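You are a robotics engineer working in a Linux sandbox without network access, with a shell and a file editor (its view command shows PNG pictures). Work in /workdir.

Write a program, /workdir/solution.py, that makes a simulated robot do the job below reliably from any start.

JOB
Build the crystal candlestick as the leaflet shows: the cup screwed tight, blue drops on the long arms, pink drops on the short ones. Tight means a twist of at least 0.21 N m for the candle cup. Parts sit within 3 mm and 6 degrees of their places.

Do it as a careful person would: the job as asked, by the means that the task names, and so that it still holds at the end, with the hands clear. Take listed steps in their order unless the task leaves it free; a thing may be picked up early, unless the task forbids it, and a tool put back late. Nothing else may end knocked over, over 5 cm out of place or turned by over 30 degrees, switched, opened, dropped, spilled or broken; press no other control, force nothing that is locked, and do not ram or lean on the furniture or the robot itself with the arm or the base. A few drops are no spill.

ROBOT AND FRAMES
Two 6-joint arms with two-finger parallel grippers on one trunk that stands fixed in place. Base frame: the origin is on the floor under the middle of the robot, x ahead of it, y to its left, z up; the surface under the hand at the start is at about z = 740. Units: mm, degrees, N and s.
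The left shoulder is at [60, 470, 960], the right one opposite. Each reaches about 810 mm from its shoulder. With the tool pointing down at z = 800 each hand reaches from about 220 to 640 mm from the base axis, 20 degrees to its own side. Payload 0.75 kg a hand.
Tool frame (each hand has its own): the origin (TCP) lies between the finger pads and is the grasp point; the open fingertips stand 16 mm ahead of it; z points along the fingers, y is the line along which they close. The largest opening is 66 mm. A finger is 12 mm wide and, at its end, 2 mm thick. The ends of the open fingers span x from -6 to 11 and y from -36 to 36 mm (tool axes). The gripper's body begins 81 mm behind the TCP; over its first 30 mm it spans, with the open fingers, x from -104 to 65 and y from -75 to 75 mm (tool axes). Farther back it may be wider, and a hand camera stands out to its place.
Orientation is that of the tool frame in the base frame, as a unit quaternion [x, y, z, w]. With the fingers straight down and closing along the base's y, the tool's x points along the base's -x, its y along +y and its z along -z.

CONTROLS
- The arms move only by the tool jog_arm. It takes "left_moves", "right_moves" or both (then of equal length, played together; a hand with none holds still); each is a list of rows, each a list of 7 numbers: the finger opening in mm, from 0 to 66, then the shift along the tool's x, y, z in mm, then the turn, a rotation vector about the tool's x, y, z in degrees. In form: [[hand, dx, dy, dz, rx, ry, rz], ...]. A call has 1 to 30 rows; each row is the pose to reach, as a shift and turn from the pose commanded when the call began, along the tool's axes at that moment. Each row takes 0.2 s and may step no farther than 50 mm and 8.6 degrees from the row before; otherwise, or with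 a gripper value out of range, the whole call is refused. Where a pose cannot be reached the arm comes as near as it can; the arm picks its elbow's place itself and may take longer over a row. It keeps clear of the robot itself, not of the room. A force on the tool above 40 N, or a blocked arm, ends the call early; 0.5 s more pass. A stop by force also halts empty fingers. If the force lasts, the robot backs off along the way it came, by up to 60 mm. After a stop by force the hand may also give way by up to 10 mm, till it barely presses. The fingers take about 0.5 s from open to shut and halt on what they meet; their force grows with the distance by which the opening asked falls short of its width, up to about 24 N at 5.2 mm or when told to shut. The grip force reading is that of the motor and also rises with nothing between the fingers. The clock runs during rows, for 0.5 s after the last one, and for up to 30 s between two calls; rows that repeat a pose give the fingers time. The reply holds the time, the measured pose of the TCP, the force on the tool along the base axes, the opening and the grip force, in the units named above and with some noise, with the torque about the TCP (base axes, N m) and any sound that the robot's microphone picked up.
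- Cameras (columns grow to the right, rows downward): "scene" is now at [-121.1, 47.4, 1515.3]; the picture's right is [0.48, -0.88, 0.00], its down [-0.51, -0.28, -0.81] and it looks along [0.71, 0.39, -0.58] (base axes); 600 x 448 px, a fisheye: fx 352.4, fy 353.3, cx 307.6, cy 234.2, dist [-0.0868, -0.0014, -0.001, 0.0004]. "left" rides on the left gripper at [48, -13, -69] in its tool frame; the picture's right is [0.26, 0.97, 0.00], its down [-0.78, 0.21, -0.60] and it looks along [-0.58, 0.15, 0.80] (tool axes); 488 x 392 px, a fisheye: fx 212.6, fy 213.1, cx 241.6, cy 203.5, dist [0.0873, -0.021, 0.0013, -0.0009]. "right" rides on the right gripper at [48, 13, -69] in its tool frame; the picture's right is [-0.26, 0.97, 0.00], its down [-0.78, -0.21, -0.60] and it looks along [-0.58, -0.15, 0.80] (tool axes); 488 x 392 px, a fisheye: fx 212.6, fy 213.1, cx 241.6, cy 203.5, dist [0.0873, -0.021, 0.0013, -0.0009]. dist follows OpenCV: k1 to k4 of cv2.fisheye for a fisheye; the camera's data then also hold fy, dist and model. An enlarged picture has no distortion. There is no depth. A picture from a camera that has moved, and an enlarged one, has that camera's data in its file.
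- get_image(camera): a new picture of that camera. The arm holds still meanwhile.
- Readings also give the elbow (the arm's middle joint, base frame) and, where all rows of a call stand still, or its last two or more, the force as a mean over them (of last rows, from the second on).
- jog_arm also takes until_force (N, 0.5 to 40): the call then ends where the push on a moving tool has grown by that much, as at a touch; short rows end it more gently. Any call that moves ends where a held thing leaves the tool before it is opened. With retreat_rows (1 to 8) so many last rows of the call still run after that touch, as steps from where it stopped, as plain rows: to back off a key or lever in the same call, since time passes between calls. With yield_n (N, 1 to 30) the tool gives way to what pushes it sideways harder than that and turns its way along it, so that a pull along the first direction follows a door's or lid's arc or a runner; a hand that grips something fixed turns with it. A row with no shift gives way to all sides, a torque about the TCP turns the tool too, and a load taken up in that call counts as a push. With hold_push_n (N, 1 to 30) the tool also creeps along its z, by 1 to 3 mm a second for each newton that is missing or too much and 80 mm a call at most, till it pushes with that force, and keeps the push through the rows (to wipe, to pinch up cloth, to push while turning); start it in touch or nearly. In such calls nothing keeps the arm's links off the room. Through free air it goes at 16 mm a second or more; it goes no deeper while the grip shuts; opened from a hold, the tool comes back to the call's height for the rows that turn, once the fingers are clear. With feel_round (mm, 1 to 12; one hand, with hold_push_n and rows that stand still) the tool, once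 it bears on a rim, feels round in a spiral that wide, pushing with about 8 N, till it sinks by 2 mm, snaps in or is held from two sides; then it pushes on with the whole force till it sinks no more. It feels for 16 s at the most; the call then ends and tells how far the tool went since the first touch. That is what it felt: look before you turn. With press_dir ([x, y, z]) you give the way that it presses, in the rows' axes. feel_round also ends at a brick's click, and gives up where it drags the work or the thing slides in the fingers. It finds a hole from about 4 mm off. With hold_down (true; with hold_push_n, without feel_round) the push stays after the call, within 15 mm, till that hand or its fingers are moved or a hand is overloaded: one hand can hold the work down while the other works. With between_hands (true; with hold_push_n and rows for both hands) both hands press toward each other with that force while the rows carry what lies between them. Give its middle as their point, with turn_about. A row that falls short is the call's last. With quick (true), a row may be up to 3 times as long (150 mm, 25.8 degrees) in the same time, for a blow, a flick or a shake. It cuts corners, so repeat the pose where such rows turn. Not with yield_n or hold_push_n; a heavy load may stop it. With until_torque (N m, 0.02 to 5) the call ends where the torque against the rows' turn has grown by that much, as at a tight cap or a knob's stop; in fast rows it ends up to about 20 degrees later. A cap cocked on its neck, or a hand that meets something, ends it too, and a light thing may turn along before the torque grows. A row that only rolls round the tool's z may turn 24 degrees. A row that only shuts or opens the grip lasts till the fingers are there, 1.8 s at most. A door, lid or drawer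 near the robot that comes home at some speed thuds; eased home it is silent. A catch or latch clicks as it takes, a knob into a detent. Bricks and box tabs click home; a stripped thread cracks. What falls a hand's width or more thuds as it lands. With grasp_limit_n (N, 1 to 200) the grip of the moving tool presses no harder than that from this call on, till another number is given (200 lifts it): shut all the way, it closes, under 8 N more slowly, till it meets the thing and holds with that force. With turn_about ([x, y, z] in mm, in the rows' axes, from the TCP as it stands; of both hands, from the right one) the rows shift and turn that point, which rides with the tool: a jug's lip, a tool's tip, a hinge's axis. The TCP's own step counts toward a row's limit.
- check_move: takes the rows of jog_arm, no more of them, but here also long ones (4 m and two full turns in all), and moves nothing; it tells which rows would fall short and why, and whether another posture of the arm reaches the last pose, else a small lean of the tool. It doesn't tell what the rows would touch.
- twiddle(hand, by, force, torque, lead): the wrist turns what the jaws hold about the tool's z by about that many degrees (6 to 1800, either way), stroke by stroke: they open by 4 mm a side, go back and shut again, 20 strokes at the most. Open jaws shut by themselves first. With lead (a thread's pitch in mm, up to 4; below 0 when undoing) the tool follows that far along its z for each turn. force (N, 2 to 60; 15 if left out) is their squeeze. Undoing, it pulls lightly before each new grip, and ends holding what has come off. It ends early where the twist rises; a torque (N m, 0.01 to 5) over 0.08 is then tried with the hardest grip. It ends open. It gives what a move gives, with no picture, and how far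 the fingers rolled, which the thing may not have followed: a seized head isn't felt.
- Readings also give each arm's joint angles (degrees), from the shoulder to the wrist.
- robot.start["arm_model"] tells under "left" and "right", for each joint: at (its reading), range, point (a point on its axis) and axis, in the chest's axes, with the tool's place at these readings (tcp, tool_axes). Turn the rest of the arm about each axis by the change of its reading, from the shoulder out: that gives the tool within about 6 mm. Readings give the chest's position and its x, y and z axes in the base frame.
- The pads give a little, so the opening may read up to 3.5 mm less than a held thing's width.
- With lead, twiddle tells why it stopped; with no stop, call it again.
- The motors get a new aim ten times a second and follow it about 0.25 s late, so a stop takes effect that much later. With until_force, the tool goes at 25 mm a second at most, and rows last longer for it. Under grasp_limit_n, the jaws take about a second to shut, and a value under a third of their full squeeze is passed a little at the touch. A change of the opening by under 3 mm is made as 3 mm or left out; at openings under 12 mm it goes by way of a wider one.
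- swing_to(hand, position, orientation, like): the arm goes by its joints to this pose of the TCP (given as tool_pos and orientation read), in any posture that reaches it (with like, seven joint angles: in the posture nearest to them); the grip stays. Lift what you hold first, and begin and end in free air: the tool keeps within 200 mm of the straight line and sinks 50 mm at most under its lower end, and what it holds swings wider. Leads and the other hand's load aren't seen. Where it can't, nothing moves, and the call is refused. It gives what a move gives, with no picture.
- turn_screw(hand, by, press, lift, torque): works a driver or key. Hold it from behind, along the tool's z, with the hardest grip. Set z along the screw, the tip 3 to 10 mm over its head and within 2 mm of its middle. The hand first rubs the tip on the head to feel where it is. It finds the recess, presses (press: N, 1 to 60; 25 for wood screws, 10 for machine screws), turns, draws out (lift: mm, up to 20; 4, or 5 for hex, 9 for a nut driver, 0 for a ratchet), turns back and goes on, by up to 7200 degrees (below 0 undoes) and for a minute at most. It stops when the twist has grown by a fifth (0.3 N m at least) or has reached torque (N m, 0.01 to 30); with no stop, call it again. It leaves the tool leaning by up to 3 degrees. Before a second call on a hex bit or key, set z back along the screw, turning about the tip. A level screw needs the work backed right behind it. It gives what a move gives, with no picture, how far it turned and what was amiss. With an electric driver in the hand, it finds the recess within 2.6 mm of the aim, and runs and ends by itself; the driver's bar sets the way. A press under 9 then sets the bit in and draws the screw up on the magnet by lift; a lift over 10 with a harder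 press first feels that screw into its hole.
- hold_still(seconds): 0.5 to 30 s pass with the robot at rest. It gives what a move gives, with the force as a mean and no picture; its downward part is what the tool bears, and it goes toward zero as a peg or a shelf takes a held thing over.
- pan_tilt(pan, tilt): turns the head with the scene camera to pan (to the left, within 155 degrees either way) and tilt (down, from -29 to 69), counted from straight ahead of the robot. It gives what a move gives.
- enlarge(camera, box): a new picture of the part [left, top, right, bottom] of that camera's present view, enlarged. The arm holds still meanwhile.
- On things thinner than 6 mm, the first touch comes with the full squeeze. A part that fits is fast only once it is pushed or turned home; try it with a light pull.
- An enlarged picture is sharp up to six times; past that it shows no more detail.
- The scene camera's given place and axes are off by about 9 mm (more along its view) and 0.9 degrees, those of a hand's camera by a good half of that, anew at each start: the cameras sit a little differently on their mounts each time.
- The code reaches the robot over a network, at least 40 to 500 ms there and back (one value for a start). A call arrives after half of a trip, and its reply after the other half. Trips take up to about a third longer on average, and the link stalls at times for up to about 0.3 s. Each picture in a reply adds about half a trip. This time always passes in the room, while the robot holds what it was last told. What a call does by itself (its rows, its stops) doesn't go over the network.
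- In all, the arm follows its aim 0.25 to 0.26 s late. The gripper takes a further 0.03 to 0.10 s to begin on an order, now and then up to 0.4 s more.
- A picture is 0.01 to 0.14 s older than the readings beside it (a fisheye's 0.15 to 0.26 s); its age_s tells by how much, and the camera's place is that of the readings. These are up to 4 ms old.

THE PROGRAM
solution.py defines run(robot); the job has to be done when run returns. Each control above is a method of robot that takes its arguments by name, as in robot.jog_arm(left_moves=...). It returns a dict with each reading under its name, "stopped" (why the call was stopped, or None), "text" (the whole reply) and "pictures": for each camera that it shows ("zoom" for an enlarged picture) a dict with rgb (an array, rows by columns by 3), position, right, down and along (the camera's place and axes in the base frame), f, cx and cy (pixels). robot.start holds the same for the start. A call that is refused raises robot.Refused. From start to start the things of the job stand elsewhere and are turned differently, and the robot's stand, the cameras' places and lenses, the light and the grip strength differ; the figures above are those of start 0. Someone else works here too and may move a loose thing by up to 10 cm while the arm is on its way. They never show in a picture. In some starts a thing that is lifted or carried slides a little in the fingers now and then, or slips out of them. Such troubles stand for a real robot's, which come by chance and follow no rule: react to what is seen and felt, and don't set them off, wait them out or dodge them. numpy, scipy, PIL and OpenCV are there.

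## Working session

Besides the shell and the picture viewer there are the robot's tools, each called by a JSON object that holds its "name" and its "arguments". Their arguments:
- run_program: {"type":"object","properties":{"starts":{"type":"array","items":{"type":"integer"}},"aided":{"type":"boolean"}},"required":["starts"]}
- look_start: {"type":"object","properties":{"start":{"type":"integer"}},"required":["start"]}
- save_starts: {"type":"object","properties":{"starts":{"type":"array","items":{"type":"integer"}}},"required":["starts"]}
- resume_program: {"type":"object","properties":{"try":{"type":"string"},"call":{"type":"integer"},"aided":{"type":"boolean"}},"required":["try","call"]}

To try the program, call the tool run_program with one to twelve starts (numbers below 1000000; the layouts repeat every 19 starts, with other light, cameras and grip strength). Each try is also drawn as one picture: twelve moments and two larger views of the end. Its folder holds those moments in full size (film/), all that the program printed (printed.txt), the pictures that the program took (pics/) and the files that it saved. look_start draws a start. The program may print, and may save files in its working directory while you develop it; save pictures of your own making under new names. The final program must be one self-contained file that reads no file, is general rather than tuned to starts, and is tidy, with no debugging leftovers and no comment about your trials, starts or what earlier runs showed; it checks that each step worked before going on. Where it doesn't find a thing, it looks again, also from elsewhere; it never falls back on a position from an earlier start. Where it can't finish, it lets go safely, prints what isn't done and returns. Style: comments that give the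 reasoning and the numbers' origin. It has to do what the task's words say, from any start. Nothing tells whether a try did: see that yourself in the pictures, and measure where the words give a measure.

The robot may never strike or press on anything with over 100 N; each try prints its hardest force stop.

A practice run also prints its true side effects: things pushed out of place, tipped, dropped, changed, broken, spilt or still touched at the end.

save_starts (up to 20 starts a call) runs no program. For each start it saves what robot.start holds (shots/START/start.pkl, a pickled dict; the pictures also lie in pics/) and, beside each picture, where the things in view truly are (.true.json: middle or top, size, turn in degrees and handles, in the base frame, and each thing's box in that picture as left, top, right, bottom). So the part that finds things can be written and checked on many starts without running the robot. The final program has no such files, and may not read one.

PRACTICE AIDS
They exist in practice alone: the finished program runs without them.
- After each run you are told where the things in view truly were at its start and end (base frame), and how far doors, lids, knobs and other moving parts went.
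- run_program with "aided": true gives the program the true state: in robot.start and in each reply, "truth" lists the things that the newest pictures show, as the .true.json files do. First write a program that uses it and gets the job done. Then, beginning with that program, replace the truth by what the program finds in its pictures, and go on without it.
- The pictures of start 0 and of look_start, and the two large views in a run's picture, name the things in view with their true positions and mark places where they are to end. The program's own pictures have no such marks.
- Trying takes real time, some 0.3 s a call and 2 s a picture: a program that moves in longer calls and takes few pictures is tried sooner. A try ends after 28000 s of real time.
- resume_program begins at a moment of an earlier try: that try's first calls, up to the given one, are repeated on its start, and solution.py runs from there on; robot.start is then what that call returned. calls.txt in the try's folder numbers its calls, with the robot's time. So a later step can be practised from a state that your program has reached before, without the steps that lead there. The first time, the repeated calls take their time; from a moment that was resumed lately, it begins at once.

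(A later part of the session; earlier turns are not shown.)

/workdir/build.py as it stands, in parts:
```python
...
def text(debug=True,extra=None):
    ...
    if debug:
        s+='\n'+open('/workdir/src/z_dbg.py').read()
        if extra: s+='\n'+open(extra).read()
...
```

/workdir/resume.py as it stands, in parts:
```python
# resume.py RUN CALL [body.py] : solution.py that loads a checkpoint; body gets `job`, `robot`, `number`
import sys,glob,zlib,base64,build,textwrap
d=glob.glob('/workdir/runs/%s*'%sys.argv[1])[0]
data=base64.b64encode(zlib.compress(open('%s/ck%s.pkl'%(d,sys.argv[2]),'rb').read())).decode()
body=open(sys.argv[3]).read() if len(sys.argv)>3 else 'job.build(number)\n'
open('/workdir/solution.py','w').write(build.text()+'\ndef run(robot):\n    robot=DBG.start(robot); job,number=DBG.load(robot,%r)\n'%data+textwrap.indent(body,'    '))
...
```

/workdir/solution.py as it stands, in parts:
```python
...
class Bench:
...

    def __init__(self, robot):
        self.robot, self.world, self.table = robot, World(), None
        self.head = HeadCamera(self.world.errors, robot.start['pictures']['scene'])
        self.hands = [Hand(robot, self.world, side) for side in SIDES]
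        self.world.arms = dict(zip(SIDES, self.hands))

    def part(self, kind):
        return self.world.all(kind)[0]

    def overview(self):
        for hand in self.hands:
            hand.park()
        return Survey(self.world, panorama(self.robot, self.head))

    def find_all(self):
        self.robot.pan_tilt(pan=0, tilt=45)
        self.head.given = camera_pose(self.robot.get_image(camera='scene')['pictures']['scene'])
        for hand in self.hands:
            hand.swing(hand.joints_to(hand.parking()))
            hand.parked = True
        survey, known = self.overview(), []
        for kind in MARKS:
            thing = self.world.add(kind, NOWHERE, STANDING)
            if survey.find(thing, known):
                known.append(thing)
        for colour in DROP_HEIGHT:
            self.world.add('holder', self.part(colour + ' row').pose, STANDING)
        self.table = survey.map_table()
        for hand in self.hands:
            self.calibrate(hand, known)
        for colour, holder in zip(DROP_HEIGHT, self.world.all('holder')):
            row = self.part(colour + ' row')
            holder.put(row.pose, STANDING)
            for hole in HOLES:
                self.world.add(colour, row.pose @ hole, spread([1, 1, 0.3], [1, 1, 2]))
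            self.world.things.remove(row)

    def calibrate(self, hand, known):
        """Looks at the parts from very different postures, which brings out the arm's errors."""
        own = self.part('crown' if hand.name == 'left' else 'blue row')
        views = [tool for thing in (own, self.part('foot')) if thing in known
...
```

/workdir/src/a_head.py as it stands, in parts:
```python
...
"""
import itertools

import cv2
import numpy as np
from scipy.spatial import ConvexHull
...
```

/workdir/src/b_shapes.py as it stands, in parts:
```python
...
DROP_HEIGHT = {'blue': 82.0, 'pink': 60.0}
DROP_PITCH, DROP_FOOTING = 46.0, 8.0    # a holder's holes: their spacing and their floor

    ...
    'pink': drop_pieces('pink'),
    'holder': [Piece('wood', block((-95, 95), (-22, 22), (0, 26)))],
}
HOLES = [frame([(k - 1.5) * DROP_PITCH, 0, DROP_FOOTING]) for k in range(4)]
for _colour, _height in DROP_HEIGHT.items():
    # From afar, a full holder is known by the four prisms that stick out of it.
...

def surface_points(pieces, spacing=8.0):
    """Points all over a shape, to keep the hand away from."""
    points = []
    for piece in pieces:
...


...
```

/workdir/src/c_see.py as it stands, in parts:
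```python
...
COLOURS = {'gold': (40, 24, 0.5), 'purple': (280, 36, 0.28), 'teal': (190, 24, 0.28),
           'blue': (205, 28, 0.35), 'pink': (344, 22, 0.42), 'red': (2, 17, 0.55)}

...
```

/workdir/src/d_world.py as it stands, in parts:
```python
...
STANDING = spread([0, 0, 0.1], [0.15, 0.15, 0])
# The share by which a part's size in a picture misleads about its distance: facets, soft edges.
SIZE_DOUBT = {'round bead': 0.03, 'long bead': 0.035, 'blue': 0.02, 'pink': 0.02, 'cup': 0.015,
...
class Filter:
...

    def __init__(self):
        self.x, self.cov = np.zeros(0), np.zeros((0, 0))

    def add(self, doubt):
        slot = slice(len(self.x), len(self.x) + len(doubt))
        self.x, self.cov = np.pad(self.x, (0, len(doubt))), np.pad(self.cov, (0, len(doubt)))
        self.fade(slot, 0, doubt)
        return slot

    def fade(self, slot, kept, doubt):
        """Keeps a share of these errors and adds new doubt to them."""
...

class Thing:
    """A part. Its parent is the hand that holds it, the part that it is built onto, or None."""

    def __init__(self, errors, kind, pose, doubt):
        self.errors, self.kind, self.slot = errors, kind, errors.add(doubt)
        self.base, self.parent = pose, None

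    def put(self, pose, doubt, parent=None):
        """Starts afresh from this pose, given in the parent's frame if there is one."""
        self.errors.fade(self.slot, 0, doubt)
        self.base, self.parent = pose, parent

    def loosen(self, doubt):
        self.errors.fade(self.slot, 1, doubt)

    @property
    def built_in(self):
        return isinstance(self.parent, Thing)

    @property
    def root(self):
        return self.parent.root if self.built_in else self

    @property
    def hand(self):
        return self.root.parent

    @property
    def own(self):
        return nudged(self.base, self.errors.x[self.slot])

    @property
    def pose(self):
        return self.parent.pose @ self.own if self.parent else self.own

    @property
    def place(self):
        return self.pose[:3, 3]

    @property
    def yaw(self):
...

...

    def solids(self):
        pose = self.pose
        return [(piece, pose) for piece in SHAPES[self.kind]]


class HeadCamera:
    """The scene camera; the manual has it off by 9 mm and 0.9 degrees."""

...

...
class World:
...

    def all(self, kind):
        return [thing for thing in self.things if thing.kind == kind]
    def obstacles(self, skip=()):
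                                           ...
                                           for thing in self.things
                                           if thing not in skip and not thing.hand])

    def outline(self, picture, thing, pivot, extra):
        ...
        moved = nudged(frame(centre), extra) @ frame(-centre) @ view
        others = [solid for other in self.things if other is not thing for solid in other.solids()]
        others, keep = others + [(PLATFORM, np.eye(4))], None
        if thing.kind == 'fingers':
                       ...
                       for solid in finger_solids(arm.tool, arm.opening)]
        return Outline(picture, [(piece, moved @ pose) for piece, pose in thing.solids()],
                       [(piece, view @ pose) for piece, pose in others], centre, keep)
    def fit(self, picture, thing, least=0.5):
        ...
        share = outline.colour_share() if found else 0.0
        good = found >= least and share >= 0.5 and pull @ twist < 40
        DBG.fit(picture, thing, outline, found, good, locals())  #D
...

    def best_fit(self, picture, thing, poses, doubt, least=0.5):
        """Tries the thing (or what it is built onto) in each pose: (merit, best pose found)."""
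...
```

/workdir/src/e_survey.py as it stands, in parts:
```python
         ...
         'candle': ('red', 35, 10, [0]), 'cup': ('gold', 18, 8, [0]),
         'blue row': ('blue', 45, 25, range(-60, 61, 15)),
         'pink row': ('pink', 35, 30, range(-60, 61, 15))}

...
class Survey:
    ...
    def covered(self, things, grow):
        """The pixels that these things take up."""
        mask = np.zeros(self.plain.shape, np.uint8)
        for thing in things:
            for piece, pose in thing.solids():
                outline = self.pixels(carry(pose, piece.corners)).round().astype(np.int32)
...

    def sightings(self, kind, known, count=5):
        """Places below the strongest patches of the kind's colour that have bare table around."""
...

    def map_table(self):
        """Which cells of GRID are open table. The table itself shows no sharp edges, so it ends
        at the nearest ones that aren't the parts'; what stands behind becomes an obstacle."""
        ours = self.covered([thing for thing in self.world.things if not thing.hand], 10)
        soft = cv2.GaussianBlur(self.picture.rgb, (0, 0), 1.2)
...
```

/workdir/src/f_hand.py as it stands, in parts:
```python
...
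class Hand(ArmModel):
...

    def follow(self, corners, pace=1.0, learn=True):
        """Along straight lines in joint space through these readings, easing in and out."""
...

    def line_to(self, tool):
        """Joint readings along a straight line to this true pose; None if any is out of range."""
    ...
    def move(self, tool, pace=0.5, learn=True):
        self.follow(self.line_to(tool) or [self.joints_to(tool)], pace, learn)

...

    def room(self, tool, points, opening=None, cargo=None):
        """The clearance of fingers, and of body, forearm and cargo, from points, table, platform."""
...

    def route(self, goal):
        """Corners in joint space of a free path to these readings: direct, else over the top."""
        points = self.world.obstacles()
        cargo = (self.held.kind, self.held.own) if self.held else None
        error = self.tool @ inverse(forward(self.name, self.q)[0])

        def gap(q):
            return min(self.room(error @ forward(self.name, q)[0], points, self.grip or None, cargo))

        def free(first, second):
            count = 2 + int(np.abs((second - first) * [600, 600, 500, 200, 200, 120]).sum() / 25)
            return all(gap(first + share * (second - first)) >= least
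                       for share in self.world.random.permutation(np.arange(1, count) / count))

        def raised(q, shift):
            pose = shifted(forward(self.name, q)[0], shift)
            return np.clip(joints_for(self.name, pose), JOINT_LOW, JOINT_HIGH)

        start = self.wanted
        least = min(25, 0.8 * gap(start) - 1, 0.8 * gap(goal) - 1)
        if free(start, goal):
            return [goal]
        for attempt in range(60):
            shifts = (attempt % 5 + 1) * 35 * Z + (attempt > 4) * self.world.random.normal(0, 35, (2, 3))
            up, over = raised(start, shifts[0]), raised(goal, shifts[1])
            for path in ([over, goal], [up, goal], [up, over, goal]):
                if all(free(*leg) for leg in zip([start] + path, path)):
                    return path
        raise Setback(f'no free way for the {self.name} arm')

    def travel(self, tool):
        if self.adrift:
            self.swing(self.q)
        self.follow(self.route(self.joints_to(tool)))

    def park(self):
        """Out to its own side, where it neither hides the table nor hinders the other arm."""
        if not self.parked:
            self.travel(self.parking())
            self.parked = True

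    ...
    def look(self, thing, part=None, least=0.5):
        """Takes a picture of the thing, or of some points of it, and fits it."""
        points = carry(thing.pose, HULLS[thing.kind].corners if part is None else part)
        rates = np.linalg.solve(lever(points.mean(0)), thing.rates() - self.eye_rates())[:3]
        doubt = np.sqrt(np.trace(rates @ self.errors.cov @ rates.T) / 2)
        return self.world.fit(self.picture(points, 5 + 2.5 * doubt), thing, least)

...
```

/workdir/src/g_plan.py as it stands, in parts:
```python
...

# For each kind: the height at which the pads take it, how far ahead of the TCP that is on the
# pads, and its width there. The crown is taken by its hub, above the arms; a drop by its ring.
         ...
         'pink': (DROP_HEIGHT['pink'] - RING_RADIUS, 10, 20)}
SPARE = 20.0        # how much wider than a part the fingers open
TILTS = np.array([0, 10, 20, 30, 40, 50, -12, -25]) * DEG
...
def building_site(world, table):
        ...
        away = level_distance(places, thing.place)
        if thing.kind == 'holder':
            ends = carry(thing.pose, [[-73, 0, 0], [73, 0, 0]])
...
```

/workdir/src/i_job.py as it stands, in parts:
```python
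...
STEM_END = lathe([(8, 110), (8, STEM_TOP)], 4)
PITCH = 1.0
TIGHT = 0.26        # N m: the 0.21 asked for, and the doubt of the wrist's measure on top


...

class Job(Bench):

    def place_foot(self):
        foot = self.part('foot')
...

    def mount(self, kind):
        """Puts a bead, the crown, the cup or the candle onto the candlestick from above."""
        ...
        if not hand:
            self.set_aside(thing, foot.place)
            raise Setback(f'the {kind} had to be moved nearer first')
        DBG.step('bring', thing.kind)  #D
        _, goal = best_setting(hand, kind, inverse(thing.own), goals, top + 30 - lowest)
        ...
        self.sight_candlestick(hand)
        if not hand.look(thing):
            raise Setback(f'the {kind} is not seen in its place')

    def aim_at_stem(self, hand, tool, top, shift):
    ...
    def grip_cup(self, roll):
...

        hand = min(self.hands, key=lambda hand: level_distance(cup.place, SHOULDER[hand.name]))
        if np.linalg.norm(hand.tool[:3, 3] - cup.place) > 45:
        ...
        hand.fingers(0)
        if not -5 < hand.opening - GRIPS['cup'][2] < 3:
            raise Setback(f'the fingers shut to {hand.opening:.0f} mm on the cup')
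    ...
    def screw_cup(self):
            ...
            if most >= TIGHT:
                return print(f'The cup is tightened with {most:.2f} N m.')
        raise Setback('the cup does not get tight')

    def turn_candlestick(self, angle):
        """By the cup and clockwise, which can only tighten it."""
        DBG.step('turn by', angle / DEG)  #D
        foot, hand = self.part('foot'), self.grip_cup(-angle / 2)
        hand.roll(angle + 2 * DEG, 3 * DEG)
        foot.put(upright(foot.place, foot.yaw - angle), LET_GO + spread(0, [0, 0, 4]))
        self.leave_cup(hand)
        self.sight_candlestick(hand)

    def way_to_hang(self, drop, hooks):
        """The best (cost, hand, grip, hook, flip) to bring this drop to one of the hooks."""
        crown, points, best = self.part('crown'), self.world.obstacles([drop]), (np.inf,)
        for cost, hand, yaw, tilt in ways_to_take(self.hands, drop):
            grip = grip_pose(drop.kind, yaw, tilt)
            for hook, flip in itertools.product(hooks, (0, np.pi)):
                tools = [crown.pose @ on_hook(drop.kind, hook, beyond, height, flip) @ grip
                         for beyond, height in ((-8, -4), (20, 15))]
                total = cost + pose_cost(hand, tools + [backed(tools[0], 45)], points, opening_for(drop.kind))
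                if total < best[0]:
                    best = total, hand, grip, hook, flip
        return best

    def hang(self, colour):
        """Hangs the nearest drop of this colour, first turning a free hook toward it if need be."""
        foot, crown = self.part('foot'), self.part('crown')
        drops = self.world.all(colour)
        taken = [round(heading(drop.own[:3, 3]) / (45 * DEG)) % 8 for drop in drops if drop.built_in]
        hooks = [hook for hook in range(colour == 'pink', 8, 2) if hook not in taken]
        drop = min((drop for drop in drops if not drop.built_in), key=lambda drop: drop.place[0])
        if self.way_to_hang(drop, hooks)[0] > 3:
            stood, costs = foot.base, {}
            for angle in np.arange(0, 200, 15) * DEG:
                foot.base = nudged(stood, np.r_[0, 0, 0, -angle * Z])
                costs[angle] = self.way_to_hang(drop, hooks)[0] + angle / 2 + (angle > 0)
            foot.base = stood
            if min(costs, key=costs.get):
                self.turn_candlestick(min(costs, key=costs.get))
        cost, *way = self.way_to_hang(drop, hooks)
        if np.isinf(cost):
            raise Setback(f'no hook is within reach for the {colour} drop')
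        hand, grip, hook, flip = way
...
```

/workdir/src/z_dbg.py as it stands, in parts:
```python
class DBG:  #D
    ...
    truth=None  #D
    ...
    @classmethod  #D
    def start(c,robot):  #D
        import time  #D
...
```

```bash
cd /workdir && cp -r src /tmp/src_022 && cat > /tmp/e1.py <<'EOF'
from sub import *
# --- shapes: holders known by their prisms; grips move here
sub('b_shapes.py',"""    'holder': [Piece('wood', block((-95, 95), (-22, 22), (0, 26)))],
}
""","""    'blue holder': [Piece('wood', block((-95, 95), (-22, 22), (0, HOLDER_TOP)))],
    'pink holder': [Piece('wood', block((-95, 95), (-22, 22), (0, HOLDER_TOP)))],
}
""")
cut('b_shapes.py',"for _colour, _height in DROP_HEIGHT.items():","\n\ndef surface_points",'''# The part of a drop's prism that sticks out of its holder.
PRISMS = {colour: Piece(colour, lathe([(6.8, HOLDER_TOP - DROP_FOOTING), (6.8, top - 28),
                                       (4.2, top - 25.7)], 12), rough=0.5)
          for colour, top in DROP_HEIGHT.items()}
# For each kind: the height at which the pads take it, how far ahead of the TCP that is on the
# pads, and its width there. The crown is taken by its hub, above the arms; a drop by its ring.
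GRIPS = {'foot': (100, 4, 8.8), 'round bead': (21, 8, 47), 'long bead': (28, 8, 33),
         'crown': (11, 10, 23), 'cup': (23, 6, 30), 'candle': (48, 5, 21),
         'blue': (DROP_HEIGHT['blue'] - RING_RADIUS, 10, 20),
         'pink': (DROP_HEIGHT['pink'] - RING_RADIUS, 10, 20)}
''')
sub('b_shapes.py',"DROP_PITCH, DROP_FOOTING = 46.0, 8.0    # a holder's holes: their spacing and their floor","HOLDER_TOP, DROP_PITCH, DROP_FOOTING = 26.0, 46.0, 8.0      # its holes: their spacing and floor")
cut('g_plan.py',"# For each kind: the height at which the pads","SPARE = 20.0","")
sub('c_see.py',"'red': (2, 17, 0.55)","'red': (2, 17, 0.45)")

cut('d_world.py',"class Thing:","class HeadCamera:",'''class Thing:
    """A part. Its parent is the hand that holds it, the part that it rests on, or None.

    Its error is a twist along the parent's axes about the point where it is gripped, since that
    is where it would swing in the fingers or on a hook.
    """

    def __init__(self, errors, kind, pose=NOWHERE, doubt=STANDING, parent=None):
        self.errors, self.kind, self.slot = errors, kind, errors.add(doubt)
        self.base, self.parent = pose, parent
        self.name = kind + ' drop' * (kind in DROP_HEIGHT)
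        self.pivot = GRIPS[kind][0] * Z if kind in GRIPS else np.zeros(3)

    def put(self, pose, doubt, parent=None):
        """Starts afresh from this pose, given in the parent's frame if there is one."""
        self.errors.fade(self.slot, 0, doubt)
        self.base, self.parent = pose, parent

    def loosen(self, doubt):
        self.errors.fade(self.slot, 1, doubt)

    @property
    def root(self):
        return self.parent.root if isinstance(self.parent, Thing) else self

    @property
    def built_in(self):
        return self.root is not self and self.root.kind == 'foot'

    @property
    def missing(self):
        return self.root.base is NOWHERE

    @property
    def hand(self):
        return self.root.parent

    @property
    def own(self):
        return nudged(self.base @ frame(self.pivot), self.errors.x[self.slot]) @ frame(-self.pivot)

    @property
    def pose(self):
        return self.parent.pose @ self.own if self.parent else self.own

    @property
    def place(self):
        return self.pose[:3, 3]

    @property
    def yaw(self):
        return heading(self.pose[:, 0])

    def rates(self):
        pivot = carry(self.pose, self.pivot)
        if not self.parent:
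            return self.errors.rates(self.slot, lever(pivot))
        return (self.parent.rates()
                + self.errors.rates(self.slot, lever(pivot, self.parent.pose[:3, :3])))

    def solids(self):
        pose = self.pose
        return [(piece, pose) for piece in SHAPES[self.kind]]

    def marks(self):
        """The solids by which it is known in a picture, and the things that they belong to."""
        return self.solids(), [self]


class Holder(Thing):
    """Its wood is too like the table, so it is known by the prisms that stick out of it."""

    def __init__(self, errors, colour):
        super().__init__(errors, colour + ' holder')
        self.drops = [Thing(errors, colour, hole, IN_HOLE, self) for hole in HOLES]

    def marks(self):
        drops = [drop for drop in self.drops if drop.parent is self]
        return [(PRISMS[drop.kind], drop.pose) for drop in drops], drops


''')
sub('d_world.py',"""# The share by which a part's size""","""IN_HOLE = spread([0.7, 0.7, 0.3], [1, 1, 2])
# The share by which a part's size""")
sub('d_world.py',"""    def solids(self):
        return finger_solids(self.hand.tool, self.hand.opening)[::2]
""","""    def marks(self):
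        return finger_solids(self.hand.tool, self.hand.opening)[::2], []
""")
cut('d_world.py',"    def __init__(self):\n        self.errors, self.things, self.arms","    def all(self, kind):",'''    def __init__(self):
        self.errors, self.arms = Filter(), {}
        self.things = [Thing(self.errors, kind) for kind in GRIPS if kind not in DROP_HEIGHT]
        for colour in DROP_HEIGHT:
            holder = Holder(self.errors, colour)
            self.things += [holder] + holder.drops
        self.random = np.random.default_rng(0)
        self.clutter = np.zeros((0, 3))

''')
sub('d_world.py',"if thing not in skip and not thing.hand])","if not (thing in skip or thing.hand or thing.missing)])")
sub('d_world.py',"""        others = [solid for other in self.things if other is not thing for solid in other.solids()]
""","""        marks, owners = thing.marks()
        others = [solid for other in self.things if not (other in owners or other.missing)
                  for solid in other.solids()]
""")
sub('d_world.py',"[(piece, moved @ pose) for piece, pose in thing.solids()]","[(piece, moved @ pose) for piece, pose in marks]")
sub('d_world.py',"        good = found >= least and share >= 0.5 and pull @ twist < 40","        # Deep shade takes the colour away; a clear outline makes up for that.\n        good = found >= least and share >= min(0.5, 1.1 - found) and pull @ twist < 40")
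cut('d_world.py',"    def best_fit(self",None,'''    def best_fit(self, picture, thing, poses, doubt, least=0.5, moved=None):
        """Tries the thing, or the one to be moved with it, in each pose: (merit, best found)."""
        errors, moved, best = self.errors, moved or thing, (0.0, None)
        saved = errors.x.copy(), errors.cov.copy(), moved.base
        for pose in poses:
            moved.put(pose, doubt, moved.parent)
            merit = self.fit(picture, thing, least)
            if merit > best[0]:
                best = merit, moved.own
            errors.x, errors.cov, moved.base = saved[0].copy(), saved[1].copy(), saved[2]
        return best

    def colour_share(self, picture, thing):
        """How well the picture bears out that the thing is there; a half if it would be hidden."""
        outline = self.outline(picture, thing, np.zeros(3), np.zeros(6))
        return outline.colour_share() if len(outline) >= 12 else 0.5


''')

# --- survey
sub('e_survey.py',"'blue row': ('blue'","'blue holder': ('blue'")
sub('e_survey.py',"'pink row': ('pink'","'pink holder': ('pink'")
sub('e_survey.py','''        """The pixels that these things take up."""
        mask = np.zeros(self.plain.shape, np.uint8)
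        for thing in things:
            for piece, pose in thing.solids():''','''        """The pixels that these things take up, with all that rests on them."""
        mask = np.zeros(self.plain.shape, np.uint8)
        for thing in self.world.things:
            for piece, pose in thing.solids() if thing.root in things else []:''')
sub('e_survey.py',"ours = self.covered([thing for thing in self.world.things if not thing.hand], 10)","ours = self.covered([thing for thing in self.world.things if not thing.missing], 12)")

# --- route
cut('f_hand.py',"    def route(self, goal):","    def park(self):",'''    def route(self, goal):
        """Corners in joint space of a free path to these readings: direct, else over the top."""
        points = self.world.obstacles()
        cargo = (self.held.kind, self.held.own) if self.held else None
        error = self.tool @ inverse(forward(self.name, self.q)[0])

        def gap(q):
            tool = error @ forward(self.name, q)[0]
            return min(self.room(tool, points, self.grip or None, cargo)), tool[:3, 3]

        def free(first, second, margin):
            """The margin has to be kept all along, but toward the ends it narrows to theirs."""
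            share, length = 0.0, np.abs((second - first) * [600, 600, 500, 200, 200, 120]).sum() + 1
            while share < 1:
                room, place = gap(first + share * (second - first))
                needed = min(margin, *(min(0.8 * least, least) - 1 + np.linalg.norm(place - end) / 5
                                       for least, end in ends))
                if room < needed:
                    return False
                share += (room - needed + max(needed / 2, 4)) / length
            return True

        def raised(q, shift):
            pose = shifted(forward(self.name, q)[0], shift)
            return np.clip(joints_for(self.name, pose), JOINT_LOW, JOINT_HIGH)

        start = self.wanted
        ends = gap(start), gap(goal)
        for margin in (30, 15):
            if free(start, goal, margin):
                return [goal]
            for attempt in range(40):
                shifts = ((attempt % 5 + 1) * 35 * Z
                          + (attempt > 4) * self.world.random.normal(0, 35, (2, 3)))
                up, over = raised(start, shifts[0]), raised(goal, shifts[1])
                for path in ([over, goal], [up, goal], [up, over, goal]):
                    legs = list(zip([start] + path, path))
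                    if all(free(*leg, margin) for leg in legs[::-1]):
                        return path
        raise Setback(f'no free way for the {self.name} arm')

    def travel(self, tool):
        if self.adrift:
            self.swing(self.q)
        # The arm trails its aim and would cut the corners, so it comes to rest at each.
        self.follow([[corner] for corner in self.route(self.joints_to(tool))],
                    0.7 if self.held else 1.0)

''')
cut('f_hand.py',"    def follow(self, corners","    def line_to(self",'''    def aims_along(self, corners, pace):
        """An aim for each row along straight lines through these readings, easing in and out."""
        corners = np.vstack([self.wanted, corners])
        # Each call's aim scatters by a millimetre or so; a joint that has nowhere to go is left
        # in the middle of its friction band, where that doesn't stir it.
        self.way[np.ptp(corners, axis=0) < 0.1 * DEG] = 0
        rows = [0.0]
        for first, second in zip(corners, corners[1:]):
            poses = [forward(self.name, q)[0] for q in np.linspace(first, second, 3)]
            steps = np.array([between(*poses[:2]), between(*poses[1:])])
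            rows.append(rows[-1] + 1e-6 + 2 / pace * max(
                np.linalg.norm(steps[:, :3], axis=1).max() / ROW_SHIFT,
                np.linalg.norm(steps[:, 3:], axis=1).max() / ROW_TURN))
        count = int(np.ceil(rows[-1] + 1.2))
        speeds = np.minimum(np.minimum(np.arange(count) + 1.5, np.arange(count, 0, -1) - 0.2), 2)
        aims = []
        for stop in np.cumsum(speeds) / speeds.sum() * rows[-1]:
            q = np.array([np.interp(stop, rows, column) for column in corners.T])
            self.way = np.clip(self.way + (q - self.wanted) / (0.08 * DEG), -1, 1)
            self.wanted = q
            aims.append(q + self.lag(q))
        return aims + aims[-1:] * 2     # time to come to rest, as pictures are a quarter second old

    def follow(self, legs, pace, learn=True):
        aims = [aim for leg in legs for aim in self.aims_along(leg, pace)]
        self.parked = False
        for part in np.array_split(aims, int(np.ceil(len(aims) / 30))):
            if self.send(part)['stopped']:
                raise Setback(f"the {self.name} arm was stopped: {self.reply['stopped']}")
        if learn and not self.adrift:
            self.learn()

''')
sub('f_hand.py',"self.follow(self.line_to(tool) or [self.joints_to(tool)], pace, learn)","self.follow([self.line_to(tool) or [self.joints_to(tool)]], pace, learn)")
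sub('f_hand.py',"""        points = carry(thing.pose, HULLS[thing.kind].corners if part is None else part)
        rates""","""        return self.world.fit(self.picture_of(thing, part), thing, least)

    def picture_of(self, thing, part=None, margin=5.0):
        \"\"\"The picture leaves the more margin, the less sure the thing's place is.\"\"\"
        points = (np.vstack([carry(pose, piece.corners) for piece, pose in thing.marks()[0]])
                  if part is None else carry(thing.pose, part))
        rates""")
sub('f_hand.py',"        return self.world.fit(self.picture(points, 5 + 2.5 * doubt), thing, least)","        return self.picture(points, margin + 2.5 * doubt)")
sub('f_hand.py','''    def room(self, tool''','''    def grips(self, kind):
        """Whether the fingers have shut to that part's width, less what the pads give."""
        return -5 < self.opening - GRIPS[kind][2] < 3

    def room(self, tool''')
sub('g_plan.py',"if thing.kind == 'holder':","if isinstance(thing, Holder):")
EOF
python3 /tmp/e1.py && grep -n "row\b" src/[b-i]*.py | grep -v "f_hand" 
```

```text
src/e_survey.py:62:    def covered(self, things, grow):
src/e_survey.py:69:        return cv2.dilate(mask, np.ones((2 * grow + 1, 2 * grow + 1), np.uint8))
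src/h_bench.py:39:            self.world.add('holder', self.part(colour + ' row').pose, STANDING)
src/h_bench.py:44:            row = self.part(colour + ' row')
src/h_bench.py:45:            holder.put(row.pose, STANDING)
src/h_bench.py:47:                self.world.add(colour, row.pose @ hole, spread([1, 1, 0.3], [1, 1, 2]))
src/h_bench.py:48:            self.world.things.remove(row)
src/h_bench.py:52:        own = self.part('crown' if hand.name == 'left' else 'blue row')
```

```bash
cd /workdir && cat > src/h_bench.py <<'EOF'
# ---------------------------------------------------------------- taking and setting down

# Doubt (mm, degrees) about a part that was left alone for a while, and about one just let go.
LEFT_ALONE, LET_GO = spread([3, 3, 0], [0, 0, 2]), STANDING + spread([2, 2, 0], [0, 0, 3])
# Doubt about a part in the fingers, in the tool's axes: the pads fix y, but not x and z.
IN_FINGERS, SLID = spread([1, 0.4, 1], [1, 2, 1]), spread([4, 0.5, 4], [2, 8, 2])
FOOT_MASS = 0.5
SEARCH_SPOTS = block((290, 520), (0, 230, -230), [TABLE])


class Bench:
    """Both hands and the head camera at the table: finds parts, takes them and sets them down."""

    def __init__(self, robot):
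        self.robot, self.world, self.table, self.site = robot, World(), None, None
        self.head = HeadCamera(self.world.errors, robot.start['pictures']['scene'])
        self.hands = [Hand(robot, self.world, side) for side in SIDES]
        self.world.arms = dict(zip(SIDES, self.hands))

    def part(self, kind):
        return self.world.all(kind)[0]

    def loose(self):
        """All that should be on the table by itself; an empty holder is of no more concern."""
        return [thing for thing in self.world.things if not thing.parent and thing.marks()[0]]

    def overview(self):
        for hand in self.hands:
            hand.park()
        return Survey(self.world, panorama(self.robot, self.head))

    def find_all(self):
        self.robot.pan_tilt(pan=0, tilt=45)
        self.head.given = camera_pose(self.robot.get_image(camera='scene')['pictures']['scene'])
        for hand in self.hands:
            hand.swing(hand.joints_to(hand.parking()))
            hand.parked = True
        survey = self.overview()
        for kind in MARKS:
            survey.find(self.part(kind))
        survey.map_table()
        for hand in self.hands:
            self.calibrate(hand)
        for thing in self.loose():
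            if thing.missing:
                self.search(thing, survey)
        # By now it is better known where the head camera is.
        self.table = survey.map_table()

    def calibrate(self, hand):
        """Looks at the parts from very different postures, which brings out the arm's errors."""
        known = [thing for thing in self.loose() if not thing.missing]
        own = self.part('crown' if hand.name == 'left' else 'blue holder')
        spots = [thing.place for thing in (own, self.part('foot')) if thing in known]
        views = ([tool for spot in spots for tool in viewpoints(hand, spot + 40 * Z, 190)]
                 or viewpoints(hand, SEARCH_SPOTS[0], 260))
        joints = np.array([joints_for(hand.name, tool) for tool in views])
        apart = np.full(len(views), 10.0)
        for count in range(min(5, len(views))):
            pick = int(apart.argmax())
            apart = np.minimum(
                apart, np.linalg.norm((joints - joints[pick]) * [2, 2, 2, 1, 1, 0.7], axis=1))
            self.reach(hand, views[pick])
            if count < 2:
                hand.look_at_fingers()
            seen = [thing for thing in known if hand.sees(thing.place + 20 * Z)]
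            seen.sort(key=lambda thing: np.linalg.norm(thing.place - hand.eye[:3, 3])
                      - 2 * RADIUS[thing.kind])
            for thing in seen[:3]:
                hand.look(thing)
        DBG.say('zeros', self.world.errors.x[hand.zeros] / DEG, 'camera', self.world.errors.x[hand.camera] / spread(1, 1))  #D

    def look_again(self):
        """Finds anew whatever the head camera no longer sees where it was."""
        survey = self.overview()
        gone = []
        for thing in self.loose():
            thing.loosen(LEFT_ALONE)
            if thing.missing or not self.world.fit(survey.picture, thing):
                gone.append(thing)
        for thing in [thing for thing in gone if not survey.find(thing)]:
            self.search(thing, survey)

    def search(self, thing, survey):
        """With the hands' cameras: where it was, where the head sees its colour, then all over."""
        DBG.step('search', thing.kind)  #D
        spots = [thing.place] * (not thing.missing) + list(survey.sightings(thing, 2))
        for spot in spots + list(SEARCH_SPOTS):
            hand = self.nearer_hand(spot)
            for tool in viewpoints(hand, spot, 220)[:4:3]:
                self.reach(hand, tool)
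                if not thing.missing and hand.sees(thing.place) and hand.look(thing):
                    return
                if Survey(self.world, hand.picture(spot[None], 170)).find(thing):
                    return
        thing.put(NOWHERE, STANDING)

    def nearer_hand(self, place):
        return min(self.hands, key=lambda hand: level_distance(place, SHOULDER[hand.name]))

    def reach(self, hand, tool):
        for other in self.hands:
            if other is not hand:
                other.park()
        hand.travel(tool)

    def sight(self, hand, thing):
        if not hand.look(thing):
            thing.root.loosen(2 * LEFT_ALONE)
            if not hand.look(thing):
                raise Setback(f'the {thing.name} is not where it was')

    def confirm(self, hand, thing):
        """Makes sure that a part just let go has stayed, if need be by looks from elsewhere."""
        if hand.look(thing):
            return
        thing.loosen(spread(2, 3))
        for tool in viewpoints(hand, carry(thing.pose, HULLS[thing.kind].centre), 150)[::3]:
            self.reach(hand, tool)
            if hand.look(thing):
                return
        thing.put(NOWHERE, STANDING)
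        raise Setback(f'the {thing.name} has not stayed where it was put')

    def take(self, hand, thing, grip):
        """Closes in on the thing with a look at each stage, and grips it."""
        DBG.step('take', thing.kind, hand.name, 'tilt', lean_of(frame(axes=-grip[:3, :3])) / DEG)  #D
        hand.grip = opening_for(thing.kind)
        self.reach(hand, backed(thing.pose @ grip, 100 if thing.kind == 'foot' else 75))
        thing.loosen(LEFT_ALONE)
        for distance in (30, 0):
            self.sight(hand, thing)
            if min(hand.room(thing.pose @ grip, self.world.obstacles([thing]), hand.grip)) < 0:
                raise Setback(f'the {thing.name} has to be taken in another way')
            hand.move(backed(thing.pose @ grip, distance))
        hand.look(thing)
        hand.settle(thing.pose @ grip, 1.5)
        hand.fingers(0)
        DBG.say('   width', hand.opening)  #D
        if not hand.grips(thing.kind):
            raise Setback(f'the fingers shut to {hand.opening:.0f} mm on the {thing.name}')
        # The pads have pushed it to their middle and set its axis parallel to them.
        own = inverse(hand.tool) @ thing.pose
        own[:3, :3] = turn(own[1, 2] * np.cross(Y, own[:3, 2])) @ own[:3, :3]
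        own[1, 3] -= carry(own, thing.pivot)[1]
        thing.put(own, IN_FINGERS, hand)
        hand.held, hand.payload = thing, FOOT_MASS * (thing.kind == 'foot')

    def check_hold(self, hand):
        """Looks how the part sits in the fingers now; it may have slid or swung on the pads."""
        thing = hand.held
        thing.loosen(IN_FINGERS / 2)
        if not hand.grips(thing.kind):
            raise Setback(f'the {thing.name} has slipped out')
        if hand.look(thing, least=0.6):
            return
        picture, pads = hand.picture_of(thing, margin=25), frame(carry(thing.own, thing.pivot))
        swung = [pads @ frame(axes=turn(angle * DEG * Y)) @ inverse(pads) @ thing.own
                 for angle in range(-45, 46, 15)]
        _, own = self.world.best_fit(picture, thing, swung, SLID)
        if own is None:
            raise Setback(f'the {thing.name} is not seen in the fingers')
        thing.put(own, SLID / 2, hand)
        self.world.fit(picture, thing)

    def let_go(self, hand, pose, doubt, parent=None):
        """Opens the fingers; the part is then expected in this pose."""
        thing, hand.held, hand.payload = hand.held, None, 0.0
        thing.put(pose, doubt, parent)
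        hand.fingers(opening_for(thing.kind))

    def fetch(self, thing, goals, rise):
        """Takes the thing so that it can be set into one of the goals; None if no grip serves."""
        if thing.missing:
            raise Setback(f'the {thing.name} is nowhere to be seen')
        way = best_way(self.hands, thing, goals, rise)
        if not way:
            return None
        hand, grip = way
        self.take(hand, thing, grip)
        hand.move(shifted(hand.tool, 15 * Z if thing.kind == 'foot' else 30 * Z), learn=False)
        return hand

    def set_down(self, hand, goals, holder=None):
        """Onto the table or into a holder. The heavy foot is kept just over the table."""
        thing = hand.held
        DBG.step('set down', thing.kind)  #D
        _, goal = best_setting(hand, thing.kind, inverse(thing.own), goals, 30)

        def tool(height):
            return shifted(goal, height * Z) @ inverse(thing.own)

        if thing.kind == 'foot':
            hand.move(tool(15), learn=False)
        else:
            self.reach(hand, tool(35))
        self.check_hold(hand)
        if holder:
            hand.settle(tool(25))
        hand.move(tool(5), 0.3, learn=False)
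        hand.payload = 0.0
        hand.move(tool(-2), 0.15, learn=False)
        if holder:
            self.let_go(hand, inverse(holder.pose) @ goal, 2 * IN_HOLE, holder)
        else:
            self.let_go(hand, on_table(thing.pose), LET_GO)
        hand.move(backed(hand.tool, 100 if thing.kind == 'foot' else 60))
        self.confirm(hand, thing)

    def set_aside(self, thing):
        """A drop goes back into a free hole, anything else to a free place on the table."""
        holder = self.part(thing.kind + ' holder') if thing.kind in DROP_HEIGHT else None
        if holder:
            choices = [turned(carry(holder.pose, hole[:3, 3]), 180, holder.yaw) for hole in HOLES
                       if all(level_distance(drop.own[:3, 3], hole[:3, 3]) > 20
                              for drop in holder.marks()[1])]
        else:
            choices = [turned(place)
                       for place in spare_places(self.world, self.table, thing, self.site)]
        for goals in choices:
            hand = thing.hand or self.fetch(thing, goals, 35)
            if hand and np.isfinite(best_setting(hand, thing.kind, inverse(thing.own), goals, 35)[0]):
                return self.set_down(hand, goals, holder)
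        raise Setback(f'there is no place to set the {thing.name} aside')

    def withdraw(self, hand):
        """Out of whatever it was at: straight up with a part, straight back without."""
        thing, foot = hand.held, self.part('foot')
        hand.fingers(hand.grip)
        if thing and not hand.grips(thing.kind):
            hand.held, hand.payload = None, 0.0
            thing.put(on_table(thing.pose) if thing is foot else NOWHERE, LET_GO)
        if hand.held is foot:
            self.set_down(hand, [on_table(foot.pose)])
        elif hand.held:
            on_stem = level_distance(thing.place, foot.place) < 30
            rise = max(30, on_stem * (TABLE + STEM_TOP + 40 - thing.place[2]))
            hand.move(shifted(hand.tool, rise * Z), 0.3, learn=False)
        elif not hand.parked:
            hand.fingers(min(OPEN, max(hand.grip, hand.opening + 14)))
            if min(hand.room(hand.tool, self.world.obstacles())) < 30:
                hand.move(backed(hand.tool, 50), 0.3, learn=False)

    def recover(self):
        """After a setback: hands clear, all parts found again, and nothing held."""
        for hand in self.hands:
            self.withdraw(hand)
        self.look_again()
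        for hand in self.hands:
            if hand.held:
                self.set_aside(hand.held)


EOF
cat > /tmp/e2.py <<'EOF'
from sub import *
cut('e_survey.py',"    def sightings(self","    def map_table(self)",'''    def sightings(self, thing, count=5):
        """Places below the strongest patches of its colour that have bare table around."""
        colour, height, breadth, _ = MARKS[thing.kind]
        taken = self.covered([other for other in self.world.things
                              if other is not thing and not other.missing], 2)
        strength = self.from_above(self.picture.mask(colour) * (1 - taken), height, breadth)
        if thing.kind == 'foot':
            strength *= np.sqrt(self.from_above(self.picture.mask('gold'), COLLAR_TOP, 10))
        strength *= np.clip(self.from_above(self.plain | taken, height, 50) / 0.5, 0, 1) ** 4
        peaks = ((strength == cv2.dilate(strength, np.ones((9, 9), np.uint8))) & (strength > 0.005)
                 & (GRID[..., 0] < FARTHEST))
        return GRID[peaks][np.argsort(-strength[peaks])[:count]]

    def find(self, thing):
        """Puts the thing where its outline fits best; leaves it as it was if there is no fit."""
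        _, _, breadth, yaws = MARKS[thing.kind]
        doubt = STANDING + spread([max(breadth, 12), 12, 0], [0, 0, 7])
        best, most = None, 0.0
        for place in self.sightings(thing):
            poses = [upright(place, yaw * DEG) for yaw in yaws]
            merit, pose = self.world.best_fit(self.picture, thing, poses, doubt)
            if merit > most and pose[0, 3] < FARTHEST:
                best, most = on_table(pose), merit
            if most > 0.8:
                break
        DBG.say('survey', thing.kind, round(most, 2), None if best is None else best[:3, 3].round())  #D
        if best is None:
            return False
        thing.put(best, doubt)
        return self.world.fit(self.picture, thing) > 0

''')
sub('a_head.py',"import itertools\n","import itertools\nfrom collections import Counter\nfrom functools import partial\n")
J='i_job.py'
cut(J,"    def place_foot(self)","    def mount(self",'''    def __init__(self, robot):
        super().__init__(robot)
        self.tightened = 0.0

    def place_foot(self):
        foot = self.part('foot')
        if foot.missing:
            raise Setback('the foot is nowhere to be seen')
        self.site, in_way = building_site(self.world, self.table)
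        for thing in in_way:
            self.set_aside(thing)
        if level_distance(self.site, foot.place) > 5:
            goals = turned(self.site)
            hand = self.fetch(foot, goals, 15)
            if not hand:
                raise Setback('the foot is out of reach')
            self.set_down(hand, goals)

    def foot_placed(self):
        return self.site is not None and (self.part('long bead').built_in or
                                          level_distance(self.part('foot').place, self.site) < 25)

    def sight_candlestick(self, hand, turned=False):
        """Finds it by the crown once that is on."""
        foot, crown = self.part('foot'), self.part('crown')
        foot.loosen(LEFT_ALONE)
        if not crown.built_in:
            return self.sight(hand, foot)
        picture = hand.picture_of(crown, margin=5 + 20 * turned)
        # Even with long and short arms mixed up, over half of the crown's outline fits.
        if not turned and self.world.fit(picture, crown, 0.8):
            return
        poses = [upright(foot.place, foot.yaw + angle * DEG) for angle in range(-45, 45, 10)]
        _, pose = self.world.best_fit(picture, crown, poses, LET_GO + LEFT_ALONE, 0.6, foot)
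        if pose is None:
            raise Setback('the candlestick is not where it was')
        # Quarter turns leave the crown alike; the drops that hang on it tell them apart.
        drops = [thing for thing in self.world.things if thing.parent is crown]
        merits = {}
        for yaw in heading(pose[:, 0]) + np.arange(4) * 90 * DEG:
            expected = np.cos(yaw - heading(poses[4][:, 0]))
            foot.put(upright(on_table(pose)[:3, 3], yaw), LET_GO)
            merits[yaw] = 0.2 * expected + sum(self.world.colour_share(picture, d) for d in drops)
        DBG.say('   quarters', np.array(list(merits.values())), 'off by', wrapped(max(merits, key=merits.get) - heading(poses[4][:, 0])) / DEG - 5)  #D
        foot.put(upright(foot.place, max(merits, key=merits.get)), LET_GO)
        self.world.fit(picture, crown)

''')
sub(J,"""            self.set_aside(thing, foot.place)
            raise Setback(f'the {kind} had to be moved nearer first')
""","""            return self.set_aside(thing)    # to where it can be taken better next time
""")
sub(J,"""        if not hand.look(thing):
            raise Setback(f'the {kind} is not seen in its place')
""","""        self.confirm(hand, thing)
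""")
sub(J,"hand = min(self.hands, key=lambda hand: level_distance(cup.place, SHOULDER[hand.name]))","hand = self.nearer_hand(cup.place)")
sub(J,"if not -5 < hand.opening - GRIPS['cup'][2] < 3:","if not hand.grips('cup'):")
sub(J,"""                return print(f'The cup is tightened with {most:.2f} N m.')
""","""                self.tightened = most
                return
""")
cut(J,"    def turn_candlestick(self",None,'''    def turn_candlestick(self, angle):
        """By the cup and clockwise, which can only tighten it. With most of the weight taken up,
        the foot turns more easily than the cup does between the fingers."""
        DBG.step('turn by', angle / DEG)  #D
        foot, hand = self.part('foot'), self.grip_cup(-angle / 2)
        before = hand.q[5]
        hand.press(-4)
        DBG.say('   lifted', DBG.rel(self, foot))  #D
        hand.roll(angle + 2 * DEG, 3 * DEG)
        DBG.say('   turned', DBG.rel(self, foot), hand.twist())  #D
        foot.put(upright(foot.place, foot.yaw - abs(hand.q[5] - before)), LET_GO)
        hand.press(1)
        self.leave_cup(hand)
        self.sight_candlestick(hand, turned=True)

    def way_to_hang(self, drop, hooks):
        """The best (cost, hand, grip, hook, flip) to bring this drop to one of the hooks."""
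        crown, points, best = self.part('crown'), self.world.obstacles([drop]), (np.inf,)
        for cost, hand, yaw, tilt in ways_to_take(self.hands, drop):
            grip = grip_pose(drop.kind, yaw, tilt)
            for hook, flip in itertools.product(hooks, (0, np.pi)):
                total = cost + hanging_cost(hand, drop.kind, crown, hook, flip, grip, points)
                if total < best[0]:
                    best = total, hand, grip, hook, flip
        return best

    def choose_hook(self, drop):
        """First turns a free hook toward the hand, if none is within its easy reach."""
        foot = self.part('foot')
        taken = [round(heading(other.own[:3, 3]) / (45 * DEG)) % 8
                 for other in self.world.all(drop.kind) if other.built_in]
        hooks = [hook for hook in range(drop.kind == 'pink', 8, 2) if hook not in taken]
        if self.way_to_hang(drop, hooks)[0] > 3:
            stood, costs = foot.base, {}
            for angle in np.arange(0, 290, 15) * DEG:
                foot.base = nudged(stood, np.r_[0, 0, 0, -angle * Z])
                costs[angle] = self.way_to_hang(drop, hooks)[0] + angle / 2 + (angle > 0)
            foot.base = stood
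            if min(costs, key=costs.get):
                self.turn_candlestick(min(costs, key=costs.get))
        cost, *way = self.way_to_hang(drop, hooks)
        if np.isinf(cost):
            raise Setback(f'no hook is within reach for the {drop.name}')
        DBG.mark(self, 'drop cost %.1f hook %d' % (cost, way[2]))  #D
        return way

    def hang(self, colour):
        """Hangs the nearest drop of this colour."""
        crown = self.part('crown')
        drops = [drop for drop in self.world.all(colour) if not (drop.built_in or drop.missing)]
        if not drops:
            raise Setback(f'no {colour} drop is to be seen')
        drop = min(drops, key=lambda drop: drop.place[0])
        hand, grip, hook, flip = self.choose_hook(drop)
        self.take(hand, drop, grip)
        hand.move(shifted(hand.tool, 32 * drop.pose[:3, 2]), 0.25)
        seat = on_hook(colour, hook, flip=flip)

        def tool(beyond, height):
            return crown.pose @ on_hook(colour, hook, beyond, height, flip) @ inverse(drop.own)

        def off_seat(point):
            """How far this point of the drop lies outward, sideways and up from its seat."""
            off = carry(drop.pose, point) - carry(crown.pose @ seat, point)
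            return off @ crown.pose[:3, :3] @ turn(hook * 45 * DEG * Z)

        def look_at_hook():
            """Arm and drop in one picture, so that the camera's errors cancel."""
            self.part('foot').loosen(LEFT_ALONE / 4)
            points = carry(inverse(drop.pose) @ crown.pose @ seat, lathe([(20, DROP_HEIGHT[colour])], 4))
            picture = hand.picture_of(drop, np.vstack([HULLS[colour].corners, points]))
            return self.world.fit(picture, crown) and self.world.fit(picture, drop)

        for _ in range(3):
            self.reach(hand, tool(*BEFORE_HOOK))
            self.check_hold(hand)
            self.sight_candlestick(hand)
            if np.isinf(hanging_cost(hand, colour, crown, hook, flip, inverse(drop.own),
                                     self.world.obstacles())):
                raise Setback(f'the {drop.name} has to be taken anew')
            if np.linalg.norm(between(hand.tool, tool(*BEFORE_HOOK)) / spread(10, 6)) > 1:
                continue
            # The ring clears the arm's end post, 8 mm high, with its centre 4 mm up.
            hand.move(tool(10, 4), 0.3)
            look_at_hook()
            hand.settle(tool(10, 4), 1.0)
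            DBG.say('   before', DBG.rel(self, drop))  #D
            outside = hand.tool
            hand.move(tool(-8, 4), 0.12)
            drop.loosen(IN_FINGERS)
            if look_at_hook() and (abs(off_seat(drop.pivot) - 8.5 * Z) < [4.5, 4.5, 5]).all():
                break
            DBG.say('   NOT THREADED', off_seat(drop.pivot), DBG.rel(self, drop))  #D
            hand.move(outside, 0.12)
            hand.move(tool(*BEFORE_HOOK), 0.3)
        else:
            raise Setback(f'the {drop.name} does not go onto its hook')
        for attempt in range(3):
            hand.settle(tool(-8, 3), 0.8, 3)
            DBG.say('   threaded', DBG.rel(self, drop))  #D
            hand.move(tool(-8, -5), 0.1, learn=False)
            DBG.say('   lowered', DBG.rel(self, drop))  #D
            self.let_go(hand, seat, spread([1.5, 1.5, 0.5], 3), crown)
            hand.move(backed(hand.tool, 45), 0.3)
            if not look_at_hook():
                self.confirm(hand, drop)
            off = off_seat(HULLS[colour].centre)
            DBG.say('   released', off, lean_of(drop.pose) / DEG, DBG.rel(self, drop))  #D
            if np.linalg.norm(off) < 2.2 and lean_of(drop.pose) < 5.5 * DEG or attempt == 2:
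                return
            self.take(hand, drop, grip)
            hand.move(shifted(hand.tool, 7 * Z), 0.12)
            self.check_hold(hand)

    def steps(self):
        """For each step: its name, whether it is done, and how it is done."""
        yield 'find the parts', self.table is not None, self.find_all
        yield 'stand the foot within reach', self.foot_placed(), self.place_foot
        for kind in ('round bead', 'long bead', 'crown', 'cup'):
            yield f'put on the {kind}', self.part(kind).built_in, partial(self.mount, kind)
        yield 'screw the cup tight', self.tightened >= TIGHT, self.screw_cup
        for colour, number in itertools.product(DROP_HEIGHT, range(1, 5)):
            hung = sum(drop.built_in for drop in self.world.all(colour))
            yield f'hang {colour} drop {number}', hung >= number, partial(self.hang, colour)
        yield 'put in the candle', self.part('candle').built_in, partial(self.mount, 'candle')
        yield 'take the hands away', all(hand.parked for hand in self.hands), self.overview

    def open_steps(self):
        return [(name, step) for name, done, step in self.steps() if not done]

    def attempt(self, name, action):
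        try:
            action()
        except (Setback, self.robot.Refused) as why:
            print(f'Could not {name}: {why}.')
            DBG.step('SETBACK', name, why)  #D
            return False
        return True

    def build(self):
        """Always takes the first step that is not done, and each five times at the most."""
        tries = Counter()
        while self.open_steps():
            name, step = self.open_steps()[0]
            tries[name] += 1
            if tries[name] > 5:
                break
            DBG.mark(self, name)  #D
            if not self.attempt(name, step):
                if not any(self.attempt('clear the hands', self.recover) for _ in range(3)):
                    break
        DBG.final(self)  #D
        if self.open_steps():
            print('Not done:', ', '.join(name for name, _ in self.open_steps()))
        else:
            print(f'The candlestick is built; the cup took {self.tightened:.2f} N m.')


def run(robot):
    robot = DBG.start(robot)  #D
    Job(robot).build()
''')
sub(J,"""

class Job(Bench):""",'''

def hanging_cost(hand, colour, crown, hook, flip, grip, points):
    """The cost of bringing a drop to this hook with this grip, and of leaving it there."""
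    seated, before = (crown.pose @ on_hook(colour, hook, *where, flip) for where in ((-8, -4), BEFORE_HOOK))
    if PLATFORM.distance(before[:3, 3]) < 25:
        return np.inf
    return pose_cost(hand, [seated @ grip, before @ grip, backed(seated @ grip, 45)], points,
                     opening_for(colour))


class Job(Bench):''')
sub(J,"PITCH = 1.0\n","PITCH = 1.0\nBEFORE_HOOK = 30, 20      # where a ring starts for its hook: this far beyond it and this high\n")
sub('z_dbg.py',"'drop holder':'holder'}  #D","'drop holder':'holder'}  #D\n    @classmethod  #D\n    def final(c,job):  #D\n        import pickle; c.step('END'); pickle.dump(c.fits,open('fits.pkl','wb')); pickle.dump(c.moves,open('moves.pkl','wb'))  #D\n        if c.truth: [c.say('   final',t.kind,c.rel(job,t)) for t in job.world.things if t.built_in]  #D")
sub('z_dbg.py',"m=[u for u in c.truth or [] if c.KIND.get(u['name'])==t.kind]","m=[u for u in c.truth or [] if c.KIND.get(u['name'])==('holder' if 'holder' in t.kind else t.kind)]")
sub('resume.py'.join(['/workdir/','']),"job.build(number)","job.build()")
EOF
python3 /tmp/e2.py && python3 build.py && python3 -m pyflakes solution.py 2>&1 | head; python3 -c "
import ast;ast.parse(open('/workdir/solution.py').read())"; cat dev/t6.py
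```

```text
python3.13: No module named pyflakes
exec(open('/workdir/dev/lib.py').read())
S=pickle.load(open('/workdir/shots/0/start.pkl','rb'))
class R: start=S
def layout(n):
    W=World(); H=[Hand(R,W,s) for s in SIDES]; W.arms=dict(zip(SIDES,H))
    TT=true_things(n)
    for k,T in TT: W.add(k,T,STANDING)
    back=max(T[0,3] for k,T in TT)+45; x,y=GRID[...,0],GRID[...,1]; table=(x>back-440)&(x>220)&(x<back)&(y>-400)&(y<480)
    slope=(x>=back)&(x<back+170)&(abs(y)<440); W.clutter=(GRID+(10+1.6*(x-back))[...,None]*Z)[::3,::4][slope[::3,::4]]
    return W,H,table
if __name__=='__main__':
  for n in range(19):
    W,H,table=layout(n); t0=time.time()
    print(n,end=' foot %s '%W.all('foot')[0].place[:2]); site,way=building_site(W,table); o='     '
    for t in way:
        p=spare_places(W,table,t,site); o+=' %s->%s'%(t.kind,p[0][:2] if p else 'NONE')
        if p: t.put(upright(p[0]),STANDING)
    W.all('foot')[0].put(upright(site),STANDING)
    for t in W.things:
        if t.kind in GRIPS and t.kind not in DROP_HEIGHT:
            w=sorted(ways_to_take(H,t),key=lambda w:w[0]); o+=' %s:'%t.kind[:5]+('%s%.0f/%.1f'%(w[0][1].name[0],w[0][3]/DEG,w[0][0]) if w else 'NONE')
    print(o,'%.1fs'%(time.time()-t0))
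```

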